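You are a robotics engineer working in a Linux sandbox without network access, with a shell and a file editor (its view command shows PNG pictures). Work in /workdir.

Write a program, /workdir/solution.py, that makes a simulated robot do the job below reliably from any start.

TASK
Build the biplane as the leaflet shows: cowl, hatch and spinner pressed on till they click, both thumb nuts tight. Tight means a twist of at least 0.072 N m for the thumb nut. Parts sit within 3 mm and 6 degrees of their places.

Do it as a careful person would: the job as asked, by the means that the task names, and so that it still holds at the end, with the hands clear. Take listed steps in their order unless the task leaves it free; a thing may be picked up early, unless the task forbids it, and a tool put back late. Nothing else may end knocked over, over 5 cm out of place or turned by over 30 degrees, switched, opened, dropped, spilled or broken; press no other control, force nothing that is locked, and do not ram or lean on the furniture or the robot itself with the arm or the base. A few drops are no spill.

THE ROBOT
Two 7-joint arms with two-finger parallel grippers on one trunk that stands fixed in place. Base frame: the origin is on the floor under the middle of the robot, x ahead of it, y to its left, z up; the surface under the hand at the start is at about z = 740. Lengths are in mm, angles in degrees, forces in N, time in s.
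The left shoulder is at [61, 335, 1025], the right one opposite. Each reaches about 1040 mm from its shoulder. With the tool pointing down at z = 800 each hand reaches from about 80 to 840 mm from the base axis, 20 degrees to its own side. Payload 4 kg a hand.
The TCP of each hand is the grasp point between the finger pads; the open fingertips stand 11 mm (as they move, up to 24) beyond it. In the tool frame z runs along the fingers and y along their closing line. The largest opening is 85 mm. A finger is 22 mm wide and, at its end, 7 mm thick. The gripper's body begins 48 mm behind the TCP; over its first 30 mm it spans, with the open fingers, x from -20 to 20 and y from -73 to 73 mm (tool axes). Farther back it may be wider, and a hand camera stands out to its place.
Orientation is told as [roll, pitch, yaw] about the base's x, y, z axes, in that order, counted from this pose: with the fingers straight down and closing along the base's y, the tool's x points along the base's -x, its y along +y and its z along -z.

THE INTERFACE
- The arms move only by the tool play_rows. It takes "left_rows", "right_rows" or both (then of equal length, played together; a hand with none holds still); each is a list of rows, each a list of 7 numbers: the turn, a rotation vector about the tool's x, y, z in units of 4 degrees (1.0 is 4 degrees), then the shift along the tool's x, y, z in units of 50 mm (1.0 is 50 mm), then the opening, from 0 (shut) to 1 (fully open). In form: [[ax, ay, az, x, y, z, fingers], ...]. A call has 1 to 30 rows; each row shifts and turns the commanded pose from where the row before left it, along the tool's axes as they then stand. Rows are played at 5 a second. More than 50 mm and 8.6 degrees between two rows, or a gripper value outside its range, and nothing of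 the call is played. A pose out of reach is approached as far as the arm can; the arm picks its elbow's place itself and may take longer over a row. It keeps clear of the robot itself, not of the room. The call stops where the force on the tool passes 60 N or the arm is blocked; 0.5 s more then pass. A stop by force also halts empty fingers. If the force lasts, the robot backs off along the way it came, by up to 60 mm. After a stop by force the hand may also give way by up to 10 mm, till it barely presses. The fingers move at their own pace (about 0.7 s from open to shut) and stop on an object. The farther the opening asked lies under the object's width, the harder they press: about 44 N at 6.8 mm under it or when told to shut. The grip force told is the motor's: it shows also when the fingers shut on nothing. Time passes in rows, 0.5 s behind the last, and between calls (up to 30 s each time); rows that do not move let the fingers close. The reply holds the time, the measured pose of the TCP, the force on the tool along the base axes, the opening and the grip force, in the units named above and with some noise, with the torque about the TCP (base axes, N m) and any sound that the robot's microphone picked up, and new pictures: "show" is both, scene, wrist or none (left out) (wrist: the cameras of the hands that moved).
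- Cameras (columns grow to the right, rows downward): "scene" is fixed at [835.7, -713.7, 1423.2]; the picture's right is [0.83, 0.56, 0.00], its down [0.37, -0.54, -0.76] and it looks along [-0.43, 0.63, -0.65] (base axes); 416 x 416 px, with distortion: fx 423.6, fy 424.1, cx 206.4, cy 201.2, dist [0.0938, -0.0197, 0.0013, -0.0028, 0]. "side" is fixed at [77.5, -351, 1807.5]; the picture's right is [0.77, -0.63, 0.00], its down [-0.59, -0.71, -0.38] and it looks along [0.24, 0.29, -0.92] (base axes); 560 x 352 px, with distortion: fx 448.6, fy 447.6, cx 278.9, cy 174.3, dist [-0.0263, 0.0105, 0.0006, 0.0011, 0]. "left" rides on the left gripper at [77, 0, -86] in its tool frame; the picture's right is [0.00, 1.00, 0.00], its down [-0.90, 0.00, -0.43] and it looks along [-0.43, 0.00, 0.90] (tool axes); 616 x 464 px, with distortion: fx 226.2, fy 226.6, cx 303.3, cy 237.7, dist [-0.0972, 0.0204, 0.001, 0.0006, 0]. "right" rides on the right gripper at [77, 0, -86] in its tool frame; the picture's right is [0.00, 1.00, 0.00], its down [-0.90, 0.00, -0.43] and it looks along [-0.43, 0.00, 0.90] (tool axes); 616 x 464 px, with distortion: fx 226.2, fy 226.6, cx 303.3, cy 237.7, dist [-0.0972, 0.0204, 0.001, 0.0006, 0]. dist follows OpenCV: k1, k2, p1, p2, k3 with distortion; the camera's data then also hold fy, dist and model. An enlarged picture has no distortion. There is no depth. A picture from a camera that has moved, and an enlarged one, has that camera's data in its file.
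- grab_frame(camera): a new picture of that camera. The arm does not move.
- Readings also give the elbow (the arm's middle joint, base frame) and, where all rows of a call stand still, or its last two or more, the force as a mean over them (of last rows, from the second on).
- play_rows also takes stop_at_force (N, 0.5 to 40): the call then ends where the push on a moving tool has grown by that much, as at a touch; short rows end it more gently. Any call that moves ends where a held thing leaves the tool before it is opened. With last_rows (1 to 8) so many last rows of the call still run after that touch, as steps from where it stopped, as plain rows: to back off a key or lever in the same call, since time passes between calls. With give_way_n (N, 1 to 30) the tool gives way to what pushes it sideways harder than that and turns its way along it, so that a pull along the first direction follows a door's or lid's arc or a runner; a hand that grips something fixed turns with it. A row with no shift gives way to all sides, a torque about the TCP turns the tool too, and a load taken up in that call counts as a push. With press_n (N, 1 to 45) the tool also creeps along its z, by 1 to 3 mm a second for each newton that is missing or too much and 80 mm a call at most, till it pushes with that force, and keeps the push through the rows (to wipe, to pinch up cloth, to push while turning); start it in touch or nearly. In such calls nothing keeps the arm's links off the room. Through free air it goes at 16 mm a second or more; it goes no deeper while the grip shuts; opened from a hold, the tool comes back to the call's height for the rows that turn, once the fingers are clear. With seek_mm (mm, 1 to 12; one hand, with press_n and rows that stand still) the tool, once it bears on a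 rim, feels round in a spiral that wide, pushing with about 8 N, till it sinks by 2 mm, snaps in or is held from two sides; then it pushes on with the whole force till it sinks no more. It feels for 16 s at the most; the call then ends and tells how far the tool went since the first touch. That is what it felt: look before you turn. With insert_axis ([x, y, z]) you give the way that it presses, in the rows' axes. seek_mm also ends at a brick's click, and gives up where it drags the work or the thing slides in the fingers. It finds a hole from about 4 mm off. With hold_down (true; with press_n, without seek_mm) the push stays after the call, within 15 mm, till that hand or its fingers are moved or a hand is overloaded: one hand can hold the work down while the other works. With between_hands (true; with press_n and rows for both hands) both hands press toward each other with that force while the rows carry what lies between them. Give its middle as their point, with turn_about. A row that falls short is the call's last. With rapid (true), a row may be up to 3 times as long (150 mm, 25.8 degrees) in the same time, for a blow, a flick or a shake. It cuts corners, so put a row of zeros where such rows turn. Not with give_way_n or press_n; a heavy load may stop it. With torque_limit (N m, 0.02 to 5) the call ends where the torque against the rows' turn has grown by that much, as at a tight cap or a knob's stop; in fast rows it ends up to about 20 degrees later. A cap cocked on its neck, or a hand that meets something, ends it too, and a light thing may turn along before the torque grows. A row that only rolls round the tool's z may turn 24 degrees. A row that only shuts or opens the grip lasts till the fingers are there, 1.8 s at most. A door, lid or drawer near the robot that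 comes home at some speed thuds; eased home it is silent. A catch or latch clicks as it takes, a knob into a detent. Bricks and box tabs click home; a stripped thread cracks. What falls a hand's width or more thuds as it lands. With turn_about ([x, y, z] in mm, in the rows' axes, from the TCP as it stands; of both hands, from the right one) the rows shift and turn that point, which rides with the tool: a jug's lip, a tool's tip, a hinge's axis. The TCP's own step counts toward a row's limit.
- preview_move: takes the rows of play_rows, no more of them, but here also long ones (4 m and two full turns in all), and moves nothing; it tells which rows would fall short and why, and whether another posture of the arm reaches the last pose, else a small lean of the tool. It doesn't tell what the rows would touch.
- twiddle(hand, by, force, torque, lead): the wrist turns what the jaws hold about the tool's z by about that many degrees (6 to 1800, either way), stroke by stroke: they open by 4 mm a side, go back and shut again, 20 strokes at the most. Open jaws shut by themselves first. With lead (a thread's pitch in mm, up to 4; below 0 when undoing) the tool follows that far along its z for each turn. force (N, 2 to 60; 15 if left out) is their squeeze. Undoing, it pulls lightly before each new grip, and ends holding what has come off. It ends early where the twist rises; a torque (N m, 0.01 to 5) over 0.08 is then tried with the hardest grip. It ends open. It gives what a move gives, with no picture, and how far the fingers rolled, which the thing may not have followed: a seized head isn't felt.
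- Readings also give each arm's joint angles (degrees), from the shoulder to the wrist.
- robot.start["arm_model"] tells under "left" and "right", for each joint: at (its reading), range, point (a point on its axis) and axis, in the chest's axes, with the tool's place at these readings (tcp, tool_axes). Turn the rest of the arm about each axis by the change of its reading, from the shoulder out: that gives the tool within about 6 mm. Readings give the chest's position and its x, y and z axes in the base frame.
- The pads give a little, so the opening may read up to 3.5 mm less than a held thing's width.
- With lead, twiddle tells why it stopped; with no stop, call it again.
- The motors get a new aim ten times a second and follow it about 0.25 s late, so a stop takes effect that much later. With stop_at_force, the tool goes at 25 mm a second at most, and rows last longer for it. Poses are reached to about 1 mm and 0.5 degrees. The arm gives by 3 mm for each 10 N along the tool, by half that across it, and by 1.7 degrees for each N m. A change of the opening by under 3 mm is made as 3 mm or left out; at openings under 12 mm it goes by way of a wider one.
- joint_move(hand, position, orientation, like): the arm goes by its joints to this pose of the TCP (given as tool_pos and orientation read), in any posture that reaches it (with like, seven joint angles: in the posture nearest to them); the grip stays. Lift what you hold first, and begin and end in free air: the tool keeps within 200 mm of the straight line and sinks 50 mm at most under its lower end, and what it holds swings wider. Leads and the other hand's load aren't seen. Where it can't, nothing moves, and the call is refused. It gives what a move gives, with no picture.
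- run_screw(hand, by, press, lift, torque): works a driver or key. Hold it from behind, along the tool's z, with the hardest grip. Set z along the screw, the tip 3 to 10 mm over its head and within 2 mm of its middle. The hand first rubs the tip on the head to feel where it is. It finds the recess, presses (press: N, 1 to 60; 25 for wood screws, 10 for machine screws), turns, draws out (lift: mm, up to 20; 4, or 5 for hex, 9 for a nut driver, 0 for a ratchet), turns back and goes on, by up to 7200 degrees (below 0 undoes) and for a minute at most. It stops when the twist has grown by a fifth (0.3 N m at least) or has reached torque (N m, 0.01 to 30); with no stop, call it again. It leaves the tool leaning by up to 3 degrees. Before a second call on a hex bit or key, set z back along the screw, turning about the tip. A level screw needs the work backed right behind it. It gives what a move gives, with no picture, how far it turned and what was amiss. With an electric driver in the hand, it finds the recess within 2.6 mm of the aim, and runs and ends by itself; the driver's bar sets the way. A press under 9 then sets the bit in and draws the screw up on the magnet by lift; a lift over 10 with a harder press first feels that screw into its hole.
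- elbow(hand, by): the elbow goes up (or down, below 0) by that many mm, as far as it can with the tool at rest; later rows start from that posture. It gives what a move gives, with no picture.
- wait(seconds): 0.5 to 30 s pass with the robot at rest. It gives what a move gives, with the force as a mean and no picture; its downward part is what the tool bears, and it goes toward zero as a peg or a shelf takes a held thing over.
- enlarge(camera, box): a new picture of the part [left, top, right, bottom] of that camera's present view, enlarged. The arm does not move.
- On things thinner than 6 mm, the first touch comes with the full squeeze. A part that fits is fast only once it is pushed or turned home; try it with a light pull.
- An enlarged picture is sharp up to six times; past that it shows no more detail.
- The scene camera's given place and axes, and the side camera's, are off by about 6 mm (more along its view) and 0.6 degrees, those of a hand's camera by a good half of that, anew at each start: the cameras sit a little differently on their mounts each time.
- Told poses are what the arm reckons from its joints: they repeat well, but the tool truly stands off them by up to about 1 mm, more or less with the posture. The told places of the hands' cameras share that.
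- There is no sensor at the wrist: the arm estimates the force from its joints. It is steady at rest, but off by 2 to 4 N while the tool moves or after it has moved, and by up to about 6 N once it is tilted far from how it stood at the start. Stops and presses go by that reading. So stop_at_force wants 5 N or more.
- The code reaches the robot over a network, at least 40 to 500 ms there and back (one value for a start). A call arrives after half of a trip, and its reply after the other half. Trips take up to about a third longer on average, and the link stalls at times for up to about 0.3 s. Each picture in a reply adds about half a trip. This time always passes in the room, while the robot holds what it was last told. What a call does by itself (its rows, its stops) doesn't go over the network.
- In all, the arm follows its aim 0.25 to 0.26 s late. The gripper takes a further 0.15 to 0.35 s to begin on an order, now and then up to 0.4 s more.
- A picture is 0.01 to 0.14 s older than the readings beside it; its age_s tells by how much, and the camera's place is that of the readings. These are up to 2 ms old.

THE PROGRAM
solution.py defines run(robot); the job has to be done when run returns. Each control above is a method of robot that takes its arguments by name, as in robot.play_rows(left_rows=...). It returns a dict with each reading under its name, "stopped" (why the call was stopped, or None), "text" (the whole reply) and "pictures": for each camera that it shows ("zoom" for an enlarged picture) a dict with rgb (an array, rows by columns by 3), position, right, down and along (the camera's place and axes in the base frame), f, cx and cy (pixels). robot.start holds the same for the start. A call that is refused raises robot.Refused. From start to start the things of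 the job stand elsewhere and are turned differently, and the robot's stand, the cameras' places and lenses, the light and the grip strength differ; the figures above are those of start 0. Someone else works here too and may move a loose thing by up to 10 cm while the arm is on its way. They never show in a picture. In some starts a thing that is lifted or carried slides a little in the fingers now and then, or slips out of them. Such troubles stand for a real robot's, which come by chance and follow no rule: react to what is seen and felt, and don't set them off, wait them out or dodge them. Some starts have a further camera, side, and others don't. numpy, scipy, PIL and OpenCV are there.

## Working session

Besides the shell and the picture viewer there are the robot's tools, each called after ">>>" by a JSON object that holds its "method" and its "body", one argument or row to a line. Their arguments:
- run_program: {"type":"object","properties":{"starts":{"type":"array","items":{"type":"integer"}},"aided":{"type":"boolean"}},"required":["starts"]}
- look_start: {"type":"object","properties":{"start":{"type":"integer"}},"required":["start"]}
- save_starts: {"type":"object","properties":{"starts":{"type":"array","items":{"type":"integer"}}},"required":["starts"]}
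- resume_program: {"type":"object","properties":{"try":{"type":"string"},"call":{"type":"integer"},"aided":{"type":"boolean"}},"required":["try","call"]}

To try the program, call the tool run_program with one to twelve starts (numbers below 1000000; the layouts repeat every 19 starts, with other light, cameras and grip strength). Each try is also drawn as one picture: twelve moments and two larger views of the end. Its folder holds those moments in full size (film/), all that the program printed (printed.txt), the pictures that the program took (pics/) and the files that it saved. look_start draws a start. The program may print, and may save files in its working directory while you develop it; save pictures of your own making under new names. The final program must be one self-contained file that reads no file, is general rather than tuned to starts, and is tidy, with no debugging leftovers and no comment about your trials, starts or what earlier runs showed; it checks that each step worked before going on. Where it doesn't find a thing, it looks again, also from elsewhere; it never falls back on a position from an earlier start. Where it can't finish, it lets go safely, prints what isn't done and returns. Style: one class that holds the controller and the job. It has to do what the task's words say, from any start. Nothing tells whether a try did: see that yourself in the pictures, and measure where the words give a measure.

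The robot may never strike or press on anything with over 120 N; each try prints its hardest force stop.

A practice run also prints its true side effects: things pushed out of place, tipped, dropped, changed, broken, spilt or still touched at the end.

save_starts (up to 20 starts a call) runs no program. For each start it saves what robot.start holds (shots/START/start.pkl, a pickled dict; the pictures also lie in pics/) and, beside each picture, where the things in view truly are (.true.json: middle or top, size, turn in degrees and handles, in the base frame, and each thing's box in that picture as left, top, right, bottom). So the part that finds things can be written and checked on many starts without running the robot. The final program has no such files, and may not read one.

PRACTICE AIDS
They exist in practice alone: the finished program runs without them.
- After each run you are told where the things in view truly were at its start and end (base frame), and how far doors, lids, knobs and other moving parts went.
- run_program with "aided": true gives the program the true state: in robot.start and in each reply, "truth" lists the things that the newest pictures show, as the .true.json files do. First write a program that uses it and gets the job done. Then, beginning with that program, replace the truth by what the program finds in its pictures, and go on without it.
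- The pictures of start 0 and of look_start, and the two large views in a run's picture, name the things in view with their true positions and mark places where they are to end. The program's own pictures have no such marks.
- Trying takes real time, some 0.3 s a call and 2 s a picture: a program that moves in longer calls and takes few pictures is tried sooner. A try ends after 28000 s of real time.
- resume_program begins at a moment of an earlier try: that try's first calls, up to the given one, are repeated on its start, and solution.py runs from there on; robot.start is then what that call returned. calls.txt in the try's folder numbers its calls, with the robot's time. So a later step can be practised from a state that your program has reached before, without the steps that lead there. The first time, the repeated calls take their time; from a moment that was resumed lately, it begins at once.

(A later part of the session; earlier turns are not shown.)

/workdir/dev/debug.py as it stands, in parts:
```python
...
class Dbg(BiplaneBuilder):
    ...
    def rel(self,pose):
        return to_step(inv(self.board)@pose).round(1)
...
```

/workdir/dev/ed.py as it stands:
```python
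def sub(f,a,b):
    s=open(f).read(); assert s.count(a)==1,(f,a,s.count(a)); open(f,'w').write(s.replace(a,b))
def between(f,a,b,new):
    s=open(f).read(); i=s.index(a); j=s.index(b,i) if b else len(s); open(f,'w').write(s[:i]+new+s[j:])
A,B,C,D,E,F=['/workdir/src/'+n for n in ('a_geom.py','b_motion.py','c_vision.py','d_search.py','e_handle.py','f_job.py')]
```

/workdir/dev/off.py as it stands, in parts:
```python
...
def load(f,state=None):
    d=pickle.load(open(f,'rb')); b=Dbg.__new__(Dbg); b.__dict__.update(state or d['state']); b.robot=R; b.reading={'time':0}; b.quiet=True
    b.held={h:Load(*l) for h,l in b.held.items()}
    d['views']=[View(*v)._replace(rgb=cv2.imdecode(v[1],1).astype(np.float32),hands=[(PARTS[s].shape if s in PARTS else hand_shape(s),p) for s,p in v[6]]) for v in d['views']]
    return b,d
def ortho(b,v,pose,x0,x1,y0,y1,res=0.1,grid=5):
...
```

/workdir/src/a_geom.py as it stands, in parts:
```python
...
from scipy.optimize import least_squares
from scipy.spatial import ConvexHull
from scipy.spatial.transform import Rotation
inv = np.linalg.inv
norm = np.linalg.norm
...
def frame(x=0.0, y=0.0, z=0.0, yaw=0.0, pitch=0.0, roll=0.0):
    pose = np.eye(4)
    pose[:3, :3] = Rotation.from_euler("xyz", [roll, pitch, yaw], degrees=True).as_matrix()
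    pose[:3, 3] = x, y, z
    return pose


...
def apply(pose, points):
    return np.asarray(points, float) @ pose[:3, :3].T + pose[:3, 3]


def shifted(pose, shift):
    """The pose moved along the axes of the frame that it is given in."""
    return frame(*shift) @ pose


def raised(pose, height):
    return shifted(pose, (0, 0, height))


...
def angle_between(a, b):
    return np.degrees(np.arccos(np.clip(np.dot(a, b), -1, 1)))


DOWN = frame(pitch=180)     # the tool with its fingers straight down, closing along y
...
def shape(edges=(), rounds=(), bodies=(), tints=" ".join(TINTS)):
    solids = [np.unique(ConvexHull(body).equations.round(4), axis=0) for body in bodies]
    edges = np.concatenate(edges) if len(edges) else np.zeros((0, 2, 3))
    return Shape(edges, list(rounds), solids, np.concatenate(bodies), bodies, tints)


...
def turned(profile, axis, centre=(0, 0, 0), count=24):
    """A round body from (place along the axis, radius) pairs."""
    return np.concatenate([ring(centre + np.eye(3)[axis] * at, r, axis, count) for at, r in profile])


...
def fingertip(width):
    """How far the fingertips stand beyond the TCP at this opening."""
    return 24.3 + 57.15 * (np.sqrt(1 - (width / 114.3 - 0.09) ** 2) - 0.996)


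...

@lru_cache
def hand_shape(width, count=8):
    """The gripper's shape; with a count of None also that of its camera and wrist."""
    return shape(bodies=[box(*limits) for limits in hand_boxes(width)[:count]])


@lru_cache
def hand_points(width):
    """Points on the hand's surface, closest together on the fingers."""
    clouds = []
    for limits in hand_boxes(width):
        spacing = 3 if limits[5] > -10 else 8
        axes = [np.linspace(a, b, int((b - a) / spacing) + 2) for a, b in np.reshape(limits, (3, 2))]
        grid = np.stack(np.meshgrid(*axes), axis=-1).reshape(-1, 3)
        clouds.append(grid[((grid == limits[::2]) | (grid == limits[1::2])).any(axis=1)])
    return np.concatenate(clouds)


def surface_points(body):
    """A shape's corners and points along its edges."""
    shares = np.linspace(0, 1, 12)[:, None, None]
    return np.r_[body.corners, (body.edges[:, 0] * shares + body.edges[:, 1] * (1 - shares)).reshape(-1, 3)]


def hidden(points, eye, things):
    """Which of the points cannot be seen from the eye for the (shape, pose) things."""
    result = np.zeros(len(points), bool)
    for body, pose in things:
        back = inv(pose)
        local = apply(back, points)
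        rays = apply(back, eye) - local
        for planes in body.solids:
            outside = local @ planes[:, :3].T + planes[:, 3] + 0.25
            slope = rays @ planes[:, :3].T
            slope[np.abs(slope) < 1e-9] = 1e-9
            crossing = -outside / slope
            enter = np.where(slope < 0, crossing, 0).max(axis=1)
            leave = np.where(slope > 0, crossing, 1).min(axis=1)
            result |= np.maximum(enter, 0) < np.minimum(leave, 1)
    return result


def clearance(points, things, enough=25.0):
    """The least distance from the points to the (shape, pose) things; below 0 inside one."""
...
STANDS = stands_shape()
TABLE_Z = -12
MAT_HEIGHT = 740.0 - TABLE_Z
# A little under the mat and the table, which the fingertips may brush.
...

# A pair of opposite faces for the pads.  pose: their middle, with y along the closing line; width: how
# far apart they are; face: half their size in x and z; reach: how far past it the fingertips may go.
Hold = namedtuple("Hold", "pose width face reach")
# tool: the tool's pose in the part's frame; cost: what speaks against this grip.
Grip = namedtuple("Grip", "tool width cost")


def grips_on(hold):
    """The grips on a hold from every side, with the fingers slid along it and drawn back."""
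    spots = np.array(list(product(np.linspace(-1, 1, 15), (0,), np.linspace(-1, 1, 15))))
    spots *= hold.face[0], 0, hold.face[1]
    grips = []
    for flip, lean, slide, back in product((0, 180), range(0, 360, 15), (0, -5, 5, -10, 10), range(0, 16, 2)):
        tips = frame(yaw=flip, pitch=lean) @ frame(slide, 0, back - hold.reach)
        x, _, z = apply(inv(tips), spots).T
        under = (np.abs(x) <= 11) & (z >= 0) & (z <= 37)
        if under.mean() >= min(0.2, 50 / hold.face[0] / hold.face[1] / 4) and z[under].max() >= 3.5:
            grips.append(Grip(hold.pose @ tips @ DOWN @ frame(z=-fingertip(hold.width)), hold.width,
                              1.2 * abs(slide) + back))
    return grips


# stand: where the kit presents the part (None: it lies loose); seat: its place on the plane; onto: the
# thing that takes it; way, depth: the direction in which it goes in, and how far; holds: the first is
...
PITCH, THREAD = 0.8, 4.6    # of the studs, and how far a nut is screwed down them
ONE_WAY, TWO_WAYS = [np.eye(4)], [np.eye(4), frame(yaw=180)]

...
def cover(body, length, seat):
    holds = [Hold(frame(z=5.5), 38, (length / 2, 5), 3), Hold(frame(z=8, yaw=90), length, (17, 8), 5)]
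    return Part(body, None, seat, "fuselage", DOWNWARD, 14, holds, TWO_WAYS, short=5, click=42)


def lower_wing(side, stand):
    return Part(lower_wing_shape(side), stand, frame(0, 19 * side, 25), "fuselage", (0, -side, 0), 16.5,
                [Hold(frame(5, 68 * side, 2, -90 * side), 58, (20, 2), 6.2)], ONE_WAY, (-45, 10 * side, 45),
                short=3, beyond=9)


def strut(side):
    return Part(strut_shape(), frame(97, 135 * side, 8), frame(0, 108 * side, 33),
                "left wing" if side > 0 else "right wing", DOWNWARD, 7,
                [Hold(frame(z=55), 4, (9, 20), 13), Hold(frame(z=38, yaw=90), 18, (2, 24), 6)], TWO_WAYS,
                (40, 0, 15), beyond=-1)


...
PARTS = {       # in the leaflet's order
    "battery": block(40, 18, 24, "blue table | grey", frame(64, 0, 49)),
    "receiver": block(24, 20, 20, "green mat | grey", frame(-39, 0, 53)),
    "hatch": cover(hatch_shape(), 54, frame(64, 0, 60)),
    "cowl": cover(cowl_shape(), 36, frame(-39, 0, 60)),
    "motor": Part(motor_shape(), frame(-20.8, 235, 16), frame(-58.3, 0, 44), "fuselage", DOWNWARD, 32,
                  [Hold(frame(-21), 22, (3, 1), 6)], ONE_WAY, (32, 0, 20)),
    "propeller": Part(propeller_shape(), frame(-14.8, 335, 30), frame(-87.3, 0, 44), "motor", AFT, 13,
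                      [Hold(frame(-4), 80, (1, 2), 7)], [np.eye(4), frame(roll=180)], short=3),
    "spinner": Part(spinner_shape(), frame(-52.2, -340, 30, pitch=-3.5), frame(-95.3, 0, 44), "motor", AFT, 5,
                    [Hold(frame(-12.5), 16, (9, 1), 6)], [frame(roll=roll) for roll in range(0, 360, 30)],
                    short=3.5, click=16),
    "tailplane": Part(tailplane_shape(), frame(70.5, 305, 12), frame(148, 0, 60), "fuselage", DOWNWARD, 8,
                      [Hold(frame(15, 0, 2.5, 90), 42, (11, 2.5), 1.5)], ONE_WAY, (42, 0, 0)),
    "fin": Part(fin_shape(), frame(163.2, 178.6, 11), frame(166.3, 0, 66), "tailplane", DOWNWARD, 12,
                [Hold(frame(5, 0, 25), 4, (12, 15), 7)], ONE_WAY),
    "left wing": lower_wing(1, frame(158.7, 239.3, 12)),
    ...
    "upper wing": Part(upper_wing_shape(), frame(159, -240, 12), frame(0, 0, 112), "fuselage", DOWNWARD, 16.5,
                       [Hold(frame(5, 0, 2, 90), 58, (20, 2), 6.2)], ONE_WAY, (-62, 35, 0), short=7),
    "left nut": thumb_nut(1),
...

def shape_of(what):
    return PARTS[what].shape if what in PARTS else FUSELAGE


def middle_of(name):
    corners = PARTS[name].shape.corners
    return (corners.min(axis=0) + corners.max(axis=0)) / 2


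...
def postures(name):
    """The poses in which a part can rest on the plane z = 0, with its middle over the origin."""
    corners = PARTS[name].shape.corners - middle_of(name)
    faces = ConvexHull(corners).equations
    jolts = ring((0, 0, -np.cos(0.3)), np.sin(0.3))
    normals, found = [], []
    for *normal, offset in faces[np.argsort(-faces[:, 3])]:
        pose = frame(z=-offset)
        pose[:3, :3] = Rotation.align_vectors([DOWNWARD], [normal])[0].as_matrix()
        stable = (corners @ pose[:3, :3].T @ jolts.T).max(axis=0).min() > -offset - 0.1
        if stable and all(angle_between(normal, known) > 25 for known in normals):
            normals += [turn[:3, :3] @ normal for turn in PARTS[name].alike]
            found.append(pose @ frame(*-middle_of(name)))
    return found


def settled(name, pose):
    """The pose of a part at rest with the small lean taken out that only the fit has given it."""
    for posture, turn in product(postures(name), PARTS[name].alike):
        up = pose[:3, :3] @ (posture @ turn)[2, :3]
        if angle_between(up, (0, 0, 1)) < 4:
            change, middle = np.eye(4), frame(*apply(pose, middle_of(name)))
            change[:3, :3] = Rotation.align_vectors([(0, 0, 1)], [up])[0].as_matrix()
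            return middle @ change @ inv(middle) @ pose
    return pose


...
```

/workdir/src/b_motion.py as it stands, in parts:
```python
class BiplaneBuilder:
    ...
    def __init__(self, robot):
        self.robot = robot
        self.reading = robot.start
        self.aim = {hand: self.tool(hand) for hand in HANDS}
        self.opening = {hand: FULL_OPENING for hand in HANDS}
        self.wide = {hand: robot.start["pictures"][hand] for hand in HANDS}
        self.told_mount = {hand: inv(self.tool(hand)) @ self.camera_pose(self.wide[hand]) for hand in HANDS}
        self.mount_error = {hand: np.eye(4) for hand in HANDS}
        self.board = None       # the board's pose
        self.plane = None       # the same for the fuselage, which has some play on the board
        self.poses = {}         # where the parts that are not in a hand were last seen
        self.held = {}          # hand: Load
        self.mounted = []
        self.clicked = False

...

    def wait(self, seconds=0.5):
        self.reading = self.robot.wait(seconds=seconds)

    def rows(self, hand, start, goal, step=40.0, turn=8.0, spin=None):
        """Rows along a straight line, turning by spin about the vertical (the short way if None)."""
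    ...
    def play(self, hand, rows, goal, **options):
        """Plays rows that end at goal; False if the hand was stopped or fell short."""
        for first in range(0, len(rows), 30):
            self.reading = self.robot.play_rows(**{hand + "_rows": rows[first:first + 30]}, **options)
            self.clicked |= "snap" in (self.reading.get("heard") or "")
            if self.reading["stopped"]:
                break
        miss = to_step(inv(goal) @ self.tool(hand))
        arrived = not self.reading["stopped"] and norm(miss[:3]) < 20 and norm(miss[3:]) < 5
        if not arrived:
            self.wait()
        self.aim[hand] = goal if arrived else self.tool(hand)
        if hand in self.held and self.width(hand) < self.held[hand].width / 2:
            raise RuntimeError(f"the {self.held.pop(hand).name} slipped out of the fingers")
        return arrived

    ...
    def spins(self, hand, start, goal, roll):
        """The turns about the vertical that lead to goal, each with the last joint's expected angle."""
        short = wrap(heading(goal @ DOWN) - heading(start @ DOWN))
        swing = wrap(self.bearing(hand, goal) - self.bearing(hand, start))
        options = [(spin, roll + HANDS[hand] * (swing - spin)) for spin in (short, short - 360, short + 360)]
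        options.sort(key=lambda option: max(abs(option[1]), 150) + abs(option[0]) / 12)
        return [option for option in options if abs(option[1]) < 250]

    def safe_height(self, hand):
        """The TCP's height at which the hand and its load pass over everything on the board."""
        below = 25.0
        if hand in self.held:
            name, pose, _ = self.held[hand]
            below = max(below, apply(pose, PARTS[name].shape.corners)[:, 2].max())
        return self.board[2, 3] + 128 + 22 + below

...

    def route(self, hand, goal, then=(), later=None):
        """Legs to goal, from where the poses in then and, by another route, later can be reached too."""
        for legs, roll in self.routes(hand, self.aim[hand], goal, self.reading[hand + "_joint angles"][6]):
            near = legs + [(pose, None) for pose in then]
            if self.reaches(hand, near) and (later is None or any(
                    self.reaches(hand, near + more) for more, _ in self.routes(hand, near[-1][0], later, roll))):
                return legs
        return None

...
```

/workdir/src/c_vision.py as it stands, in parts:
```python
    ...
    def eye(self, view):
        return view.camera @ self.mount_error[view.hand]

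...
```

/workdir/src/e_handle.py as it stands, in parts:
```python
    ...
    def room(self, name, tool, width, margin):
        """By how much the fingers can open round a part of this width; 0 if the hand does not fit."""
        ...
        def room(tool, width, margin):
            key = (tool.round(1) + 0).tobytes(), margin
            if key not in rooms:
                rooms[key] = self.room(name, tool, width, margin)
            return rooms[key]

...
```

>>> {"method": "run_program", "body": {
  "starts": [106]
}}

```text
start 106: the program ran to its end; ended at 48 s after 498 calls; force stops 0; side effects: none; picture: runs/032_start106/film.png
truly, at the start (base frame, mm): lower wing middle [543.0, 332.0, 768.0], turned -90.0 degrees; lower wing middle [463.0, -261.0, 768.0], turned -90.0 degrees; wing strut middle [476.0, 170.0, 799.0], turned -90.0 degrees; wing strut middle [476.0, -100.0, 799.0], turned -90.0 degrees; upper wing middle [543.0, -205.0, 768.0], turned -90.0 degrees; tailplane middle [464.0, 340.0, 766.0], turned -90.0 degrees; tail fin middle [545.0, 214.0, 781.0], turned -90.0 degrees; micro receiver middle [402.0, 363.0, 762.0], turned -84.0 degrees; two-cell battery middle [277.0, -244.0, 764.0], turned 69.0 degrees; nose motor middle [337.0, 270.0, 768.0], turned -90.0 degrees; small propeller middle [359.0, 370.0, 782.0], turned -90.0 degrees; thumb nut middle [200.0, -291.0, 746.0], turned 159.0 degrees; thumb nut middle [383.0, -107.0, 758.0], turned -26.0 degrees; top cowl middle [265.0, 174.0, 761.0], turned -17.0 degrees; canopy hatch middle [282.0, -177.0, 766.0], turned 115.0 degrees; spinner cone middle [319.0, -305.0, 781.0], turned -90.0 degrees
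truly, at the end (base frame, mm): lower wing middle [543.0, 332.0, 768.0], turned -90.0 degrees; lower wing middle [463.0, -261.0, 768.0], turned -90.0 degrees; wing strut middle [476.0, 170.0, 799.0], turned -90.0 degrees; wing strut middle [476.0, -100.0, 799.0], turned -90.0 degrees; upper wing middle [543.0, -205.0, 768.0], turned -90.0 degrees; tailplane middle [464.0, 340.0, 766.0], turned -90.0 degrees; tail fin middle [545.0, 214.0, 781.0], turned -90.0 degrees; micro receiver middle [402.0, 363.0, 762.0], turned -84.0 degrees; two-cell battery middle [277.0, -244.0, 764.0], turned 69.0 degrees; nose motor middle [337.0, 270.0, 768.0], turned -90.0 degrees; small propeller middle [359.0, 370.0, 782.0], turned -90.0 degrees; thumb nut middle [200.0, -291.0, 746.0], turned 159.0 degrees; thumb nut middle [383.0, -107.0, 758.0], turned -26.0 degrees; top cowl middle [265.0, 174.0, 761.0], turned -17.0 degrees; canopy hatch middle [282.0, -177.0, 766.0], turned 115.0 degrees; spinner cone middle [319.0, -305.0, 781.0], turned -90.0 degrees
[380.  40. 752.   0.   0.  -0.]
(200, -291) 860 right hand would fall short: row 1 (row 1: joint 4 at its end (1 is at the shoulder); short by 45.0 mm and 0.0 degrees; no clear posture reaches the last pose from here; it does with the tool turned by [-11.0, 11.0, 0.0] degrees about the base axes)
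(200, -291) 790 right hand would fall short: row 1 (row 1: joint 4 at its end (1 is at the shoulder); short by 90.0 mm and 0.0 degrees; no clear posture reaches the last pose from here; it does with the tool turned by [0.0, 15.0, 0.0] degrees about the base axes)
(200, -291) 750 right hand would fall short: row 1 (row 1: joint 4 at its end (1 is at the shoulder); short by 118.0 mm and 0.0 degrees; no clear posture reaches the last pose from here; it does with the tool turned by [-21.0, 21.0, 0.0] degrees about the base axes)
(200, -291) 0  z930 ######## z860 ........ z790 ........ z750 ........
(200, -291) 45  z930 ..#####. z860 ..#####. z790 ...####. z750 ....#...
(200, -291) -30  z930 ###...## z860 ###....# z790 ###....# z750 ##......
(240, -200) 0  z930 ######## z860 ######## z790 ######## z750 ........
(240, -200) 45  z930 ..###### z860 ...##### z790 ...##### z750 ...#####
(240, -200) -30  z930 ####..## z860 ####...# z790 ####...# z750 ####....
(230, -400) 0  z930 ######## z860 ######## z790 ........ z750 ........
(230, -400) 45  z930 .######. z860 .######. z790 ..####.. z750 .######.
(230, -400) -30  z930 ###..### z860 ##....## z790 ##....## z750 ##....##
left (430, 0) 45 ########
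left (430, 0) 68 ########
left (430, 0) 90 ######.#
left (430, -180) 45 ########
left (430, -180) 68 ########
left (430, -180) 90 #####...
left (550, -180) 45 ########
left (550, -180) 68 ########
left (550, -180) 90 ########
right (430, 0) 45 ########
right (430, 0) 68 ########
right (430, 0) 90 #..#####
right (430, -180) 45 ########
right (430, -180) 68 ########
right (430, -180) 90 ########
right (550, -180) 45 ########
right (550, -180) 68 ########
right (550, -180) 90 ########
```

```bash
cd /workdir; cp -r src tmp/src_031; cat > /tmp/ed1.py <<'E'
exec(open('dev/ed.py').read())
between(A,'# A pair of opposite faces for the pads.','# stand: where the kit presents','''# A pair of opposite faces for the pads.  pose: their middle, with y along the closing line; width: how
# far apart they are; face: half their size in x and z; reach: how far past it the fingertips may go;
# offset: where in x the pads had best have their middle.
Hold = namedtuple("Hold", "pose width face reach offset", defaults=(0,))
# tool: the tool's pose in the part's frame; cost: what speaks against this grip.
Grip = namedtuple("Grip", "tool width cost")


def grips_on(hold):
    """The grips on a hold from every side, with the fingers slid along it and drawn back."""
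    spots = np.array(list(product(np.linspace(-1, 1, 15), (0,), np.linspace(-1, 1, 15))))
    spots *= hold.face[0], 0, hold.face[1]
    for flip, lean, slide, back in product((0, 180), range(0, 360, 15), (0, -5, 5, -10, 10), range(0, 16, 2)):
        tips = frame(hold.offset, yaw=flip, pitch=lean) @ frame(slide, 0, back - hold.reach)
        x, _, z = apply(inv(tips), spots).T
        under = (np.abs(x) <= 11) & (z >= 0) & (z <= 37)
        if under.mean() >= min(0.45, 10 / hold.face[0] / hold.face[1]) and z[under].max() >= 3.5:
            yield Grip(hold.pose @ tips @ DOWN @ frame(z=-fingertip(hold.width)), hold.width, 1.2 * abs(slide) + back)


''')
sub(A,'''holds, TWO_WAYS, short=5, click=42)''','''holds, TWO_WAYS, short=2.9, click=24)


def chord_holds(middle, yaw, chord, face, reach, apart):
    """The holds across a wing: at its middle, and so far to either side that two hands have room."""
    return [Hold(frame(*middle, yaw) @ frame(aside), chord, face, reach) for aside in (0, -apart, apart)]''')
sub(A,'''[Hold(frame(5, 68 * side, 2, -90 * side), 58, (20, 2), 6.2)], ONE_WAY, (-45, 10 * side, 45),
                short=3, beyond=9)''','''chord_holds((5, 68 * side, 2), -90 * side, 58, (20, 2), 6.2, 32), ONE_WAY, (-45, 10 * side, 45),
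                short=3, beyond=9)''')
sub(A,'''[Hold(frame(z=55), 4, (9, 20), 13), Hold(frame(z=38, yaw=90), 18, (2, 24), 6)], TWO_WAYS,
                (40, 0, 15), beyond=-1)''','''[Hold(frame(z=55), 4, (9, 20), 13), Hold(frame(z=34, yaw=90), 18, (2, 17), 6)], TWO_WAYS,
                (40, 0, 15), beyond=-1)''')
sub(A,'''[Hold(frame(-21), 22, (3, 1), 6)], ONE_WAY, (32, 0, 20)),''','''[Hold(frame(-16.5, roll=roll), 22, (7.5, 1), 6, -4.5) for roll in (0, 90)], TWO_SIDES, (32, 0, 20)),''')
sub(A,'''[Hold(frame(-4), 80, (1, 2), 7)], [np.eye(4), frame(roll=180)], short=3),''','''[Hold(frame(-4), 80, (1, 2), 7)], TWO_SIDES, short=3),''')
sub(A,'''[Hold(frame(-12.5), 16, (9, 1), 6)], [frame(roll=roll) for roll in range(0, 360, 30)],
                    short=3.5, click=16),''','''[Hold(frame(-3.75), 16, (3.75, 1), 6, -8.75)], [frame(roll=roll) for roll in range(0, 360, 30)],
                    short=3, click=19),''')
sub(A,'''[Hold(frame(15, 0, 2.5, 90), 42, (11, 2.5), 1.5)], ONE_WAY, (42, 0, 0)),''','''chord_holds((15, 0, 2.5), 90, 42, (11, 2.5), 1.5, 25), ONE_WAY, (42, 0, 0)),''')
sub(A,'''[Hold(frame(5, 0, 25), 4, (12, 15), 7)], ONE_WAY),''','''[Hold(frame(5, 0, 25), 4, (12, 15), 7), Hold(frame(z=-5, yaw=90, pitch=90), 22, (4.5, 2), 2, 7.5)],
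                ONE_WAY),''')
sub(A,'''[Hold(frame(5, 0, 2, 90), 58, (20, 2), 6.2)], ONE_WAY, (-62, 35, 0), short=7),''','''chord_holds((5, 0, 2), 90, 58, (20, 2), 6.2, 45), ONE_WAY, (-62, 35, 0), short=7),''')
sub(A,'''ONE_WAY, TWO_WAYS = [np.eye(4)], [np.eye(4), frame(yaw=180)]''','''ONE_WAY, TWO_WAYS, TWO_SIDES = [np.eye(4)], [np.eye(4), frame(yaw=180)], [np.eye(4), frame(roll=180)]''')
sub(A,'''TABLE_Z = -12
''','''PROPELLER_DISC = shape(bodies=[turned([(0, 40), (-8, 40)], 0)])
TABLE_Z = -12
''')
sub(A,'''def shape_of(what):''','''def is_flat(name):
    return name.endswith(("wing", "tailplane", "fin", "strut"))


def shape_of(what):''')
sub(A,'''@lru_cache
def postures(name):''','''@lru_cache
def grips_of(name):
    """All grips on a part in which the fingers are clear of the rest of it."""
    part, grips = PARTS[name], []
    for rank, hold in enumerate(part.holds):
        fingers = hand_points(round(hold.width) + 3)
        fingers = fingers[fingers[:, 2] > fingertip(hold.width) - 37]
        grips += [grip._replace(cost=grip.cost + 25 * (rank > 0)) for grip in grips_on(hold)
                  if clearance(apply(grip.tool, fingers), [(part.shape, np.eye(4))], 1) > 0.5]
    return grips


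def ups(name, pose):
    """The vertical in a part's frame, for each of the turns after which it is the same."""
    return np.array([(pose @ turn)[2, :3] for turn in PARTS[name].alike])


def awkwardness(name, pose):
    """How far a part lies from the right way up, in degrees; more if it lies on a face of its best hold."""
    up = ups(name, pose)
    return np.min(angle_between(up, (0, 0, 1)) + 60 * np.abs(up @ PARTS[name].holds[0].pose[:3, 1]))


@lru_cache
def postures(name):''')
sub(A,'''def settled(name, pose):''','''def ways_down(name, held, width):
    """The leans of the hand at which it can let go of a part on the plane z = 0, over the origin.  Each
    is told as a cost, which counts how the part falls and how it comes to lie, and the part's pose."""
    ways = []
    for lean in (0, 15, -15, 30, -30, 45):
        tool = frame(pitch=-lean) @ DOWN
        pose = tool @ held
        bottom = apply(pose, PARTS[name].shape.corners)[:, 2].min()
        lowest = min(bottom, apply(tool, hand_shape(round(width), None).corners)[:, 2].min())
        falls = [angle_between(ups(name, pose), posture[2, :3]).min() for posture in postures(name)]
        fall, posture = min(falls), postures(name)[np.argmin(falls)]
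        cost = awkwardness(name, posture) + fall / 2 + 4 * max(0, fall - 25) + 3 * (bottom - lowest) + abs(lean) / 10
        ways.append((cost, shifted(pose, (*-apply(pose, middle_of(name))[:2], -lowest))))
    return ways


def settled(name, pose):''')
sub(B,'''    def wait(self, seconds=0.5):
        self.reading = self.robot.wait(seconds=seconds)
''','''    def note(self, reply):
        self.reading = reply
        self.clicked |= "snap" in (reply.get("heard") or "")

    def wait(self):
        self.note(self.robot.wait(seconds=0.5))
''')
sub(B,'''            self.reading = self.robot.play_rows(**{hand + "_rows": rows[first:first + 30]}, **options)
            self.clicked |= "snap" in (self.reading.get("heard") or "")
''','''            self.note(self.robot.play_rows(**{hand + "_rows": rows[first:first + 30]}, **options))
''')
sub(B,'''norm(miss[:3]) < 20 and''','''norm(miss[:3]) < 25 and''')
sub(B,'''        self.held = {}          # hand: Load
''','''        self.lost = {}          # where to look first for a part that has been lost sight of
        self.held = {}          # hand: Load
''')
between(B,'    def safe_height(self, hand):','    def route(self','''    def safe_height(self, hand, tools=()):
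        """The TCP's height at which the hand and its load, as they are now and as they are in these poses,
        pass over everything on the board."""
        corners = hand_shape(0, None).corners
        if hand in self.held:
            name, pose, _ = self.held[hand]
            corners = np.r_[corners, apply(pose, PARTS[name].shape.corners)]
        return self.board[2, 3] + 150 - min((corners @ tool[2, :3]).min() for tool in (self.aim[hand], *tools))

    def routes(self, hand, start, goal, roll):
        """The ways up, across and down to goal: their legs, and the last joint's expected angle."""
        height = self.safe_height(hand, (start, goal))
        above_start = raised(start, max(0, height - start[2, 3]))
        above_goal = raised(goal, max(0, height - goal[2, 3]))
        return [([(above_start, None), (above_goal, spin), (goal, None)], end)
                for spin, end in self.spins(hand, start, goal, roll)]

''')
E
python3 /tmp/ed1.py && python3 - <<'E'
exec(open('/workdir/dev/off.py').read())
import time
for n in PARTS:
    t=time.time(); g=grips_of(n); print(n,len(g),sum(len(list(grips_on(h))) for h in PARTS[n].holds),f'{time.time()-t:.1f}s',[ (round(awkwardness(n,p)),round(p[2,3],1)) for p in postures(n)], min(x.cost for x in g))
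print(apply(PARTS['fin'].holds[1].pose,[(7.5,0,0),(0,1,0),(0,0,1)]))
E
```

```text
battery 5640 5640 1.6s [(151, np.float64(9.0)), (180, np.float64(23.8)), (0, np.float64(0.0)), (91, np.float64(20.0))] 0.0
receiver 5584 5584 1.3s [(180, np.float64(19.8)), (0, np.float64(0.0)), (151, np.float64(10.0)), (91, np.float64(12.0))] 0.0
hatch 3024 3024 0.8s [(180, np.float64(25.1)), (0, np.float64(0.0)), (90, np.float64(27.0))] 0.0
cowl 2992 2992 0.8s [(180, np.float64(18.0)), (0, np.float64(0.0)), (90, np.float64(18.0))] 0.0
motor 450 1360 0.7s [(136, np.float64(21.0)), (56, np.float64(21.0)), (56, np.float64(21.0)), (119, np.float64(21.0)), (100, np.float64(21.0)), (90, np.float64(0.0))] 0.0
propeller 720 720 0.2s [(90, np.float64(8.0)), (90, np.float64(0.0)), (1, np.float64(6.8))] 0.0
spinner 592 592 0.3s [(37, np.float64(11.8)), (90, np.float64(0.0))] 0.0
tailplane 1200 1200 0.9s [(0, np.float64(0.0)), (180, np.float64(5.0))] 0.0
fin 1940 2264 0.9s [(150, np.float64(2.0)), (150, np.float64(2.0)), (116, np.float64(18.0))] 0.0
left wing 3516 3516 1.3s [(0, np.float64(0.0)), (180, np.float64(8.0))] 0.0
right wing 3516 3516 1.0s [(0, np.float64(0.0)), (180, np.float64(8.0))] 0.0
left strut 2448 2968 1.0s [(153, np.float64(6.1)), (117, np.float64(13.4)), (117, np.float64(13.4)), (90, np.float64(14.0))] 0.0
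right strut 2448 2968 0.9s [(153, np.float64(6.1)), (117, np.float64(13.4)), (117, np.float64(13.4)), (90, np.float64(14.0))] 0.0
upper wing 3516 3516 1.2s [(180, np.float64(8.0)), (0, np.float64(0.0))] 0.0
left nut 552 552 0.3s [(0, np.float64(0.0)), (180, np.float64(13.0)), (98, np.float64(8.7)), (74, np.float64(6.4))] 0.0
right nut 552 552 0.3s [(0, np.float64(0.0)), (180, np.float64(13.0)), (98, np.float64(8.7)), (74, np.float64(6.4))] 0.0
[[ 0.00000000e+00  1.66533454e-15 -1.25000000e+01]
 [-1.00000000e+00  2.22044605e-16 -5.00000000e+00]
 [ 2.22044605e-16  1.00000000e+00 -5.00000000e+00]]
```

```bash
cd /workdir; cat > /tmp/ed2.py <<'E'
exec(open('dev/ed.py').read())
sub(A,'''    """The poses in which a part can rest on the plane z = 0, with its middle over the origin."""
    corners = PARTS[name].shape.corners - middle_of(name)
''','''    """The poses in which a part can rest on the plane z = 0, with its centre of mass over the origin."""
    centre = centroid(PARTS[name].shape)
    corners = PARTS[name].shape.corners - centre
''')
sub(A,'''found.append(pose @ frame(*-middle_of(name)))''','''found.append(pose @ frame(*-centre))''')
sub(A,'''def hidden(points, eye, things):''','''def centroid(body):
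    cells = np.concatenate([cloud[Delaunay(cloud).simplices] for cloud in body.bodies])
    return np.average(cells.mean(axis=1), axis=0, weights=np.abs(np.linalg.det(cells[:, 1:] - cells[:, :1])))


def hidden(points, eye, things):''')
sub(A,'import ConvexHull','import ConvexHull, Delaunay')
E
python3 /tmp/ed2.py && python3 - <<'E'
exec(open('/workdir/dev/off.py').read())
for n in PARTS:
    print(n,centroid(PARTS[n].shape).round(1),[ (round(awkwardness(n,p)),round(float(p[2,3]),1),p[2,:3].round(2).tolist()) for p in postures(n)])
E
ls start0/pics; ls runs/029_start101/*motor*jpg | head -3
```

```text
battery [-0.  0. 12.] [(151, 9.0, [0.0, 1.0, -0.01]), (180, 23.8, [-0.0, 0.0, -1.0]), (0, 0.0, [0.0, 0.0, 1.0]), (91, 20.0, [1.0, 0.0, -0.01])]
receiver [ 0.  0. 10.] [(180, 19.8, [-0.0, 0.0, -1.0]), (151, 10.0, [0.0, 1.0, -0.01]), (0, 0.0, [0.0, 0.0, 1.0]), (91, 12.0, [-1.0, 0.0, -0.01])]
hatch [-0.   0.   9.9] [(0, 0.0, [0.0, 0.0, 1.0]), (177, 22.4, [0.0, -0.71, -0.7]), (90, 27.0, [1.0, 0.0, 0.0])]
cowl [0.  0.  8.6] [(0, 0.0, [0.0, 0.0, 1.0]), (180, 18.0, [-0.0, 0.0, -1.0]), (90, 18.0, [-1.0, 0.0, 0.0])]
motor [-11.7  -0.   -0. ] [(90, 0.0, [-1.0, 0.0, 0.0]), (149, 15.5, [0.19, -0.98, 0.0]), (14, 16.5, [0.24, 0.0, -0.97])]
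propeller [-3.9  0.  -0. ] [(90, 0.0, [-1.0, 0.0, 0.0]), (90, 8.0, [1.0, 0.0, 0.0]), (1, 6.8, [0.0, 0.01, -1.0])]
spinner [-7.1  0.  -0. ] [(90, 0.0, [-1.0, 0.0, 0.0]), (23, 9.6, [0.24, -0.96, 0.13])]
tailplane [16.8 -0.   2.5] [(0, 0.0, [0.0, 0.0, 1.0]), (180, 5.0, [-0.0, 0.0, -1.0])]
fin [ 6. -0. 17.] [(150, 2.0, [0.0, 1.0, 0.0]), (150, 2.0, [0.0, -1.0, 0.0])]
left wing [ 2.8 57.8  3.6] [(0, 0.0, [0.0, 0.0, 1.0]), (180, 8.0, [-0.0, 0.0, -1.0])]
right wing [  2.8 -57.8   3.6] [(0, 0.0, [0.0, 0.0, 1.0]), (180, 8.0, [-0.0, 0.0, -1.0])]
left strut [ 0.   0.  36.5] [(153, 6.1, [0.0, -1.0, -0.05]), (117, 13.4, [-0.89, -0.45, -0.0]), (117, 13.4, [0.89, -0.45, -0.0]), (90, 14.0, [1.0, 0.0, 0.0])]
right strut [ 0.   0.  36.5] [(153, 6.1, [0.0, -1.0, -0.05]), (117, 13.4, [-0.89, -0.45, -0.0]), (117, 13.4, [0.89, -0.45, -0.0]), (90, 14.0, [1.0, 0.0, 0.0])]
upper wing [2.8 0.  3.5] [(0, 0.0, [0.0, 0.0, 1.0]), (180, 8.0, [-0.0, 0.0, -1.0])]
left nut [ 0. -0.  7.] [(180, 13.0, [-0.0, 0.0, -1.0]), (0, 0.0, [0.0, 0.0, 1.0]), (98, 8.7, [-0.99, 0.13, -0.0])]
right nut [ 0. -0.  7.] [(180, 13.0, [-0.0, 0.0, -1.0]), (0, 0.0, [0.0, 0.0, 1.0]), (98, 8.7, [-0.99, 0.13, -0.0])]
000_left.json
000_left.png
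000_right.json
000_right.png
000_scene.json
000_scene.png
000_side.json
000_side.png
runs/029_start101/f058_motor_0.jpg
runs/029_start101/f061_motor_0.jpg
runs/029_start101/f061_motor_1.jpg
```

```bash
cd /workdir; python3 - <<'E'
exec(open('/workdir/dev/off.py').read())
ims=[]
for f in ['runs/031_start118/f066_spinner.pkl','runs/031_start101/f102_spinner.pkl','runs/031_start101/f106_Rspinner.pkl']:
    b,d=load(f); v=d['views'][0]; P=d['pose']
    eye=apply(inv(P),b.eye(v)[:3,3]); roll=np.degrees(np.arctan2(-eye[1],eye[2])); print(eye.round(),b.rel(P), np.degrees(np.arcsin(P[2,0])))
    ims.append(ortho(b,v,P@frame(roll=roll),-22,4,-12,12,0.06,2))
cv2.imwrite('/tmp/m.jpg',np.hstack(ims))
E
```

```text
[-92.  -0. 145.] [-5.030e+01 -3.406e+02  3.000e+01  0.000e+00 -3.500e+00  2.000e-01] 3.500808027587231
[ -11.   -1. -168.] [ -69.  -318.3    8.6  136.3   82.7   15.5] -0.8909227203392577
[109. 228. 152.] [-75.5 -71.8   9.1   8.7  59.5 157. ] 1.3444047896545264
```

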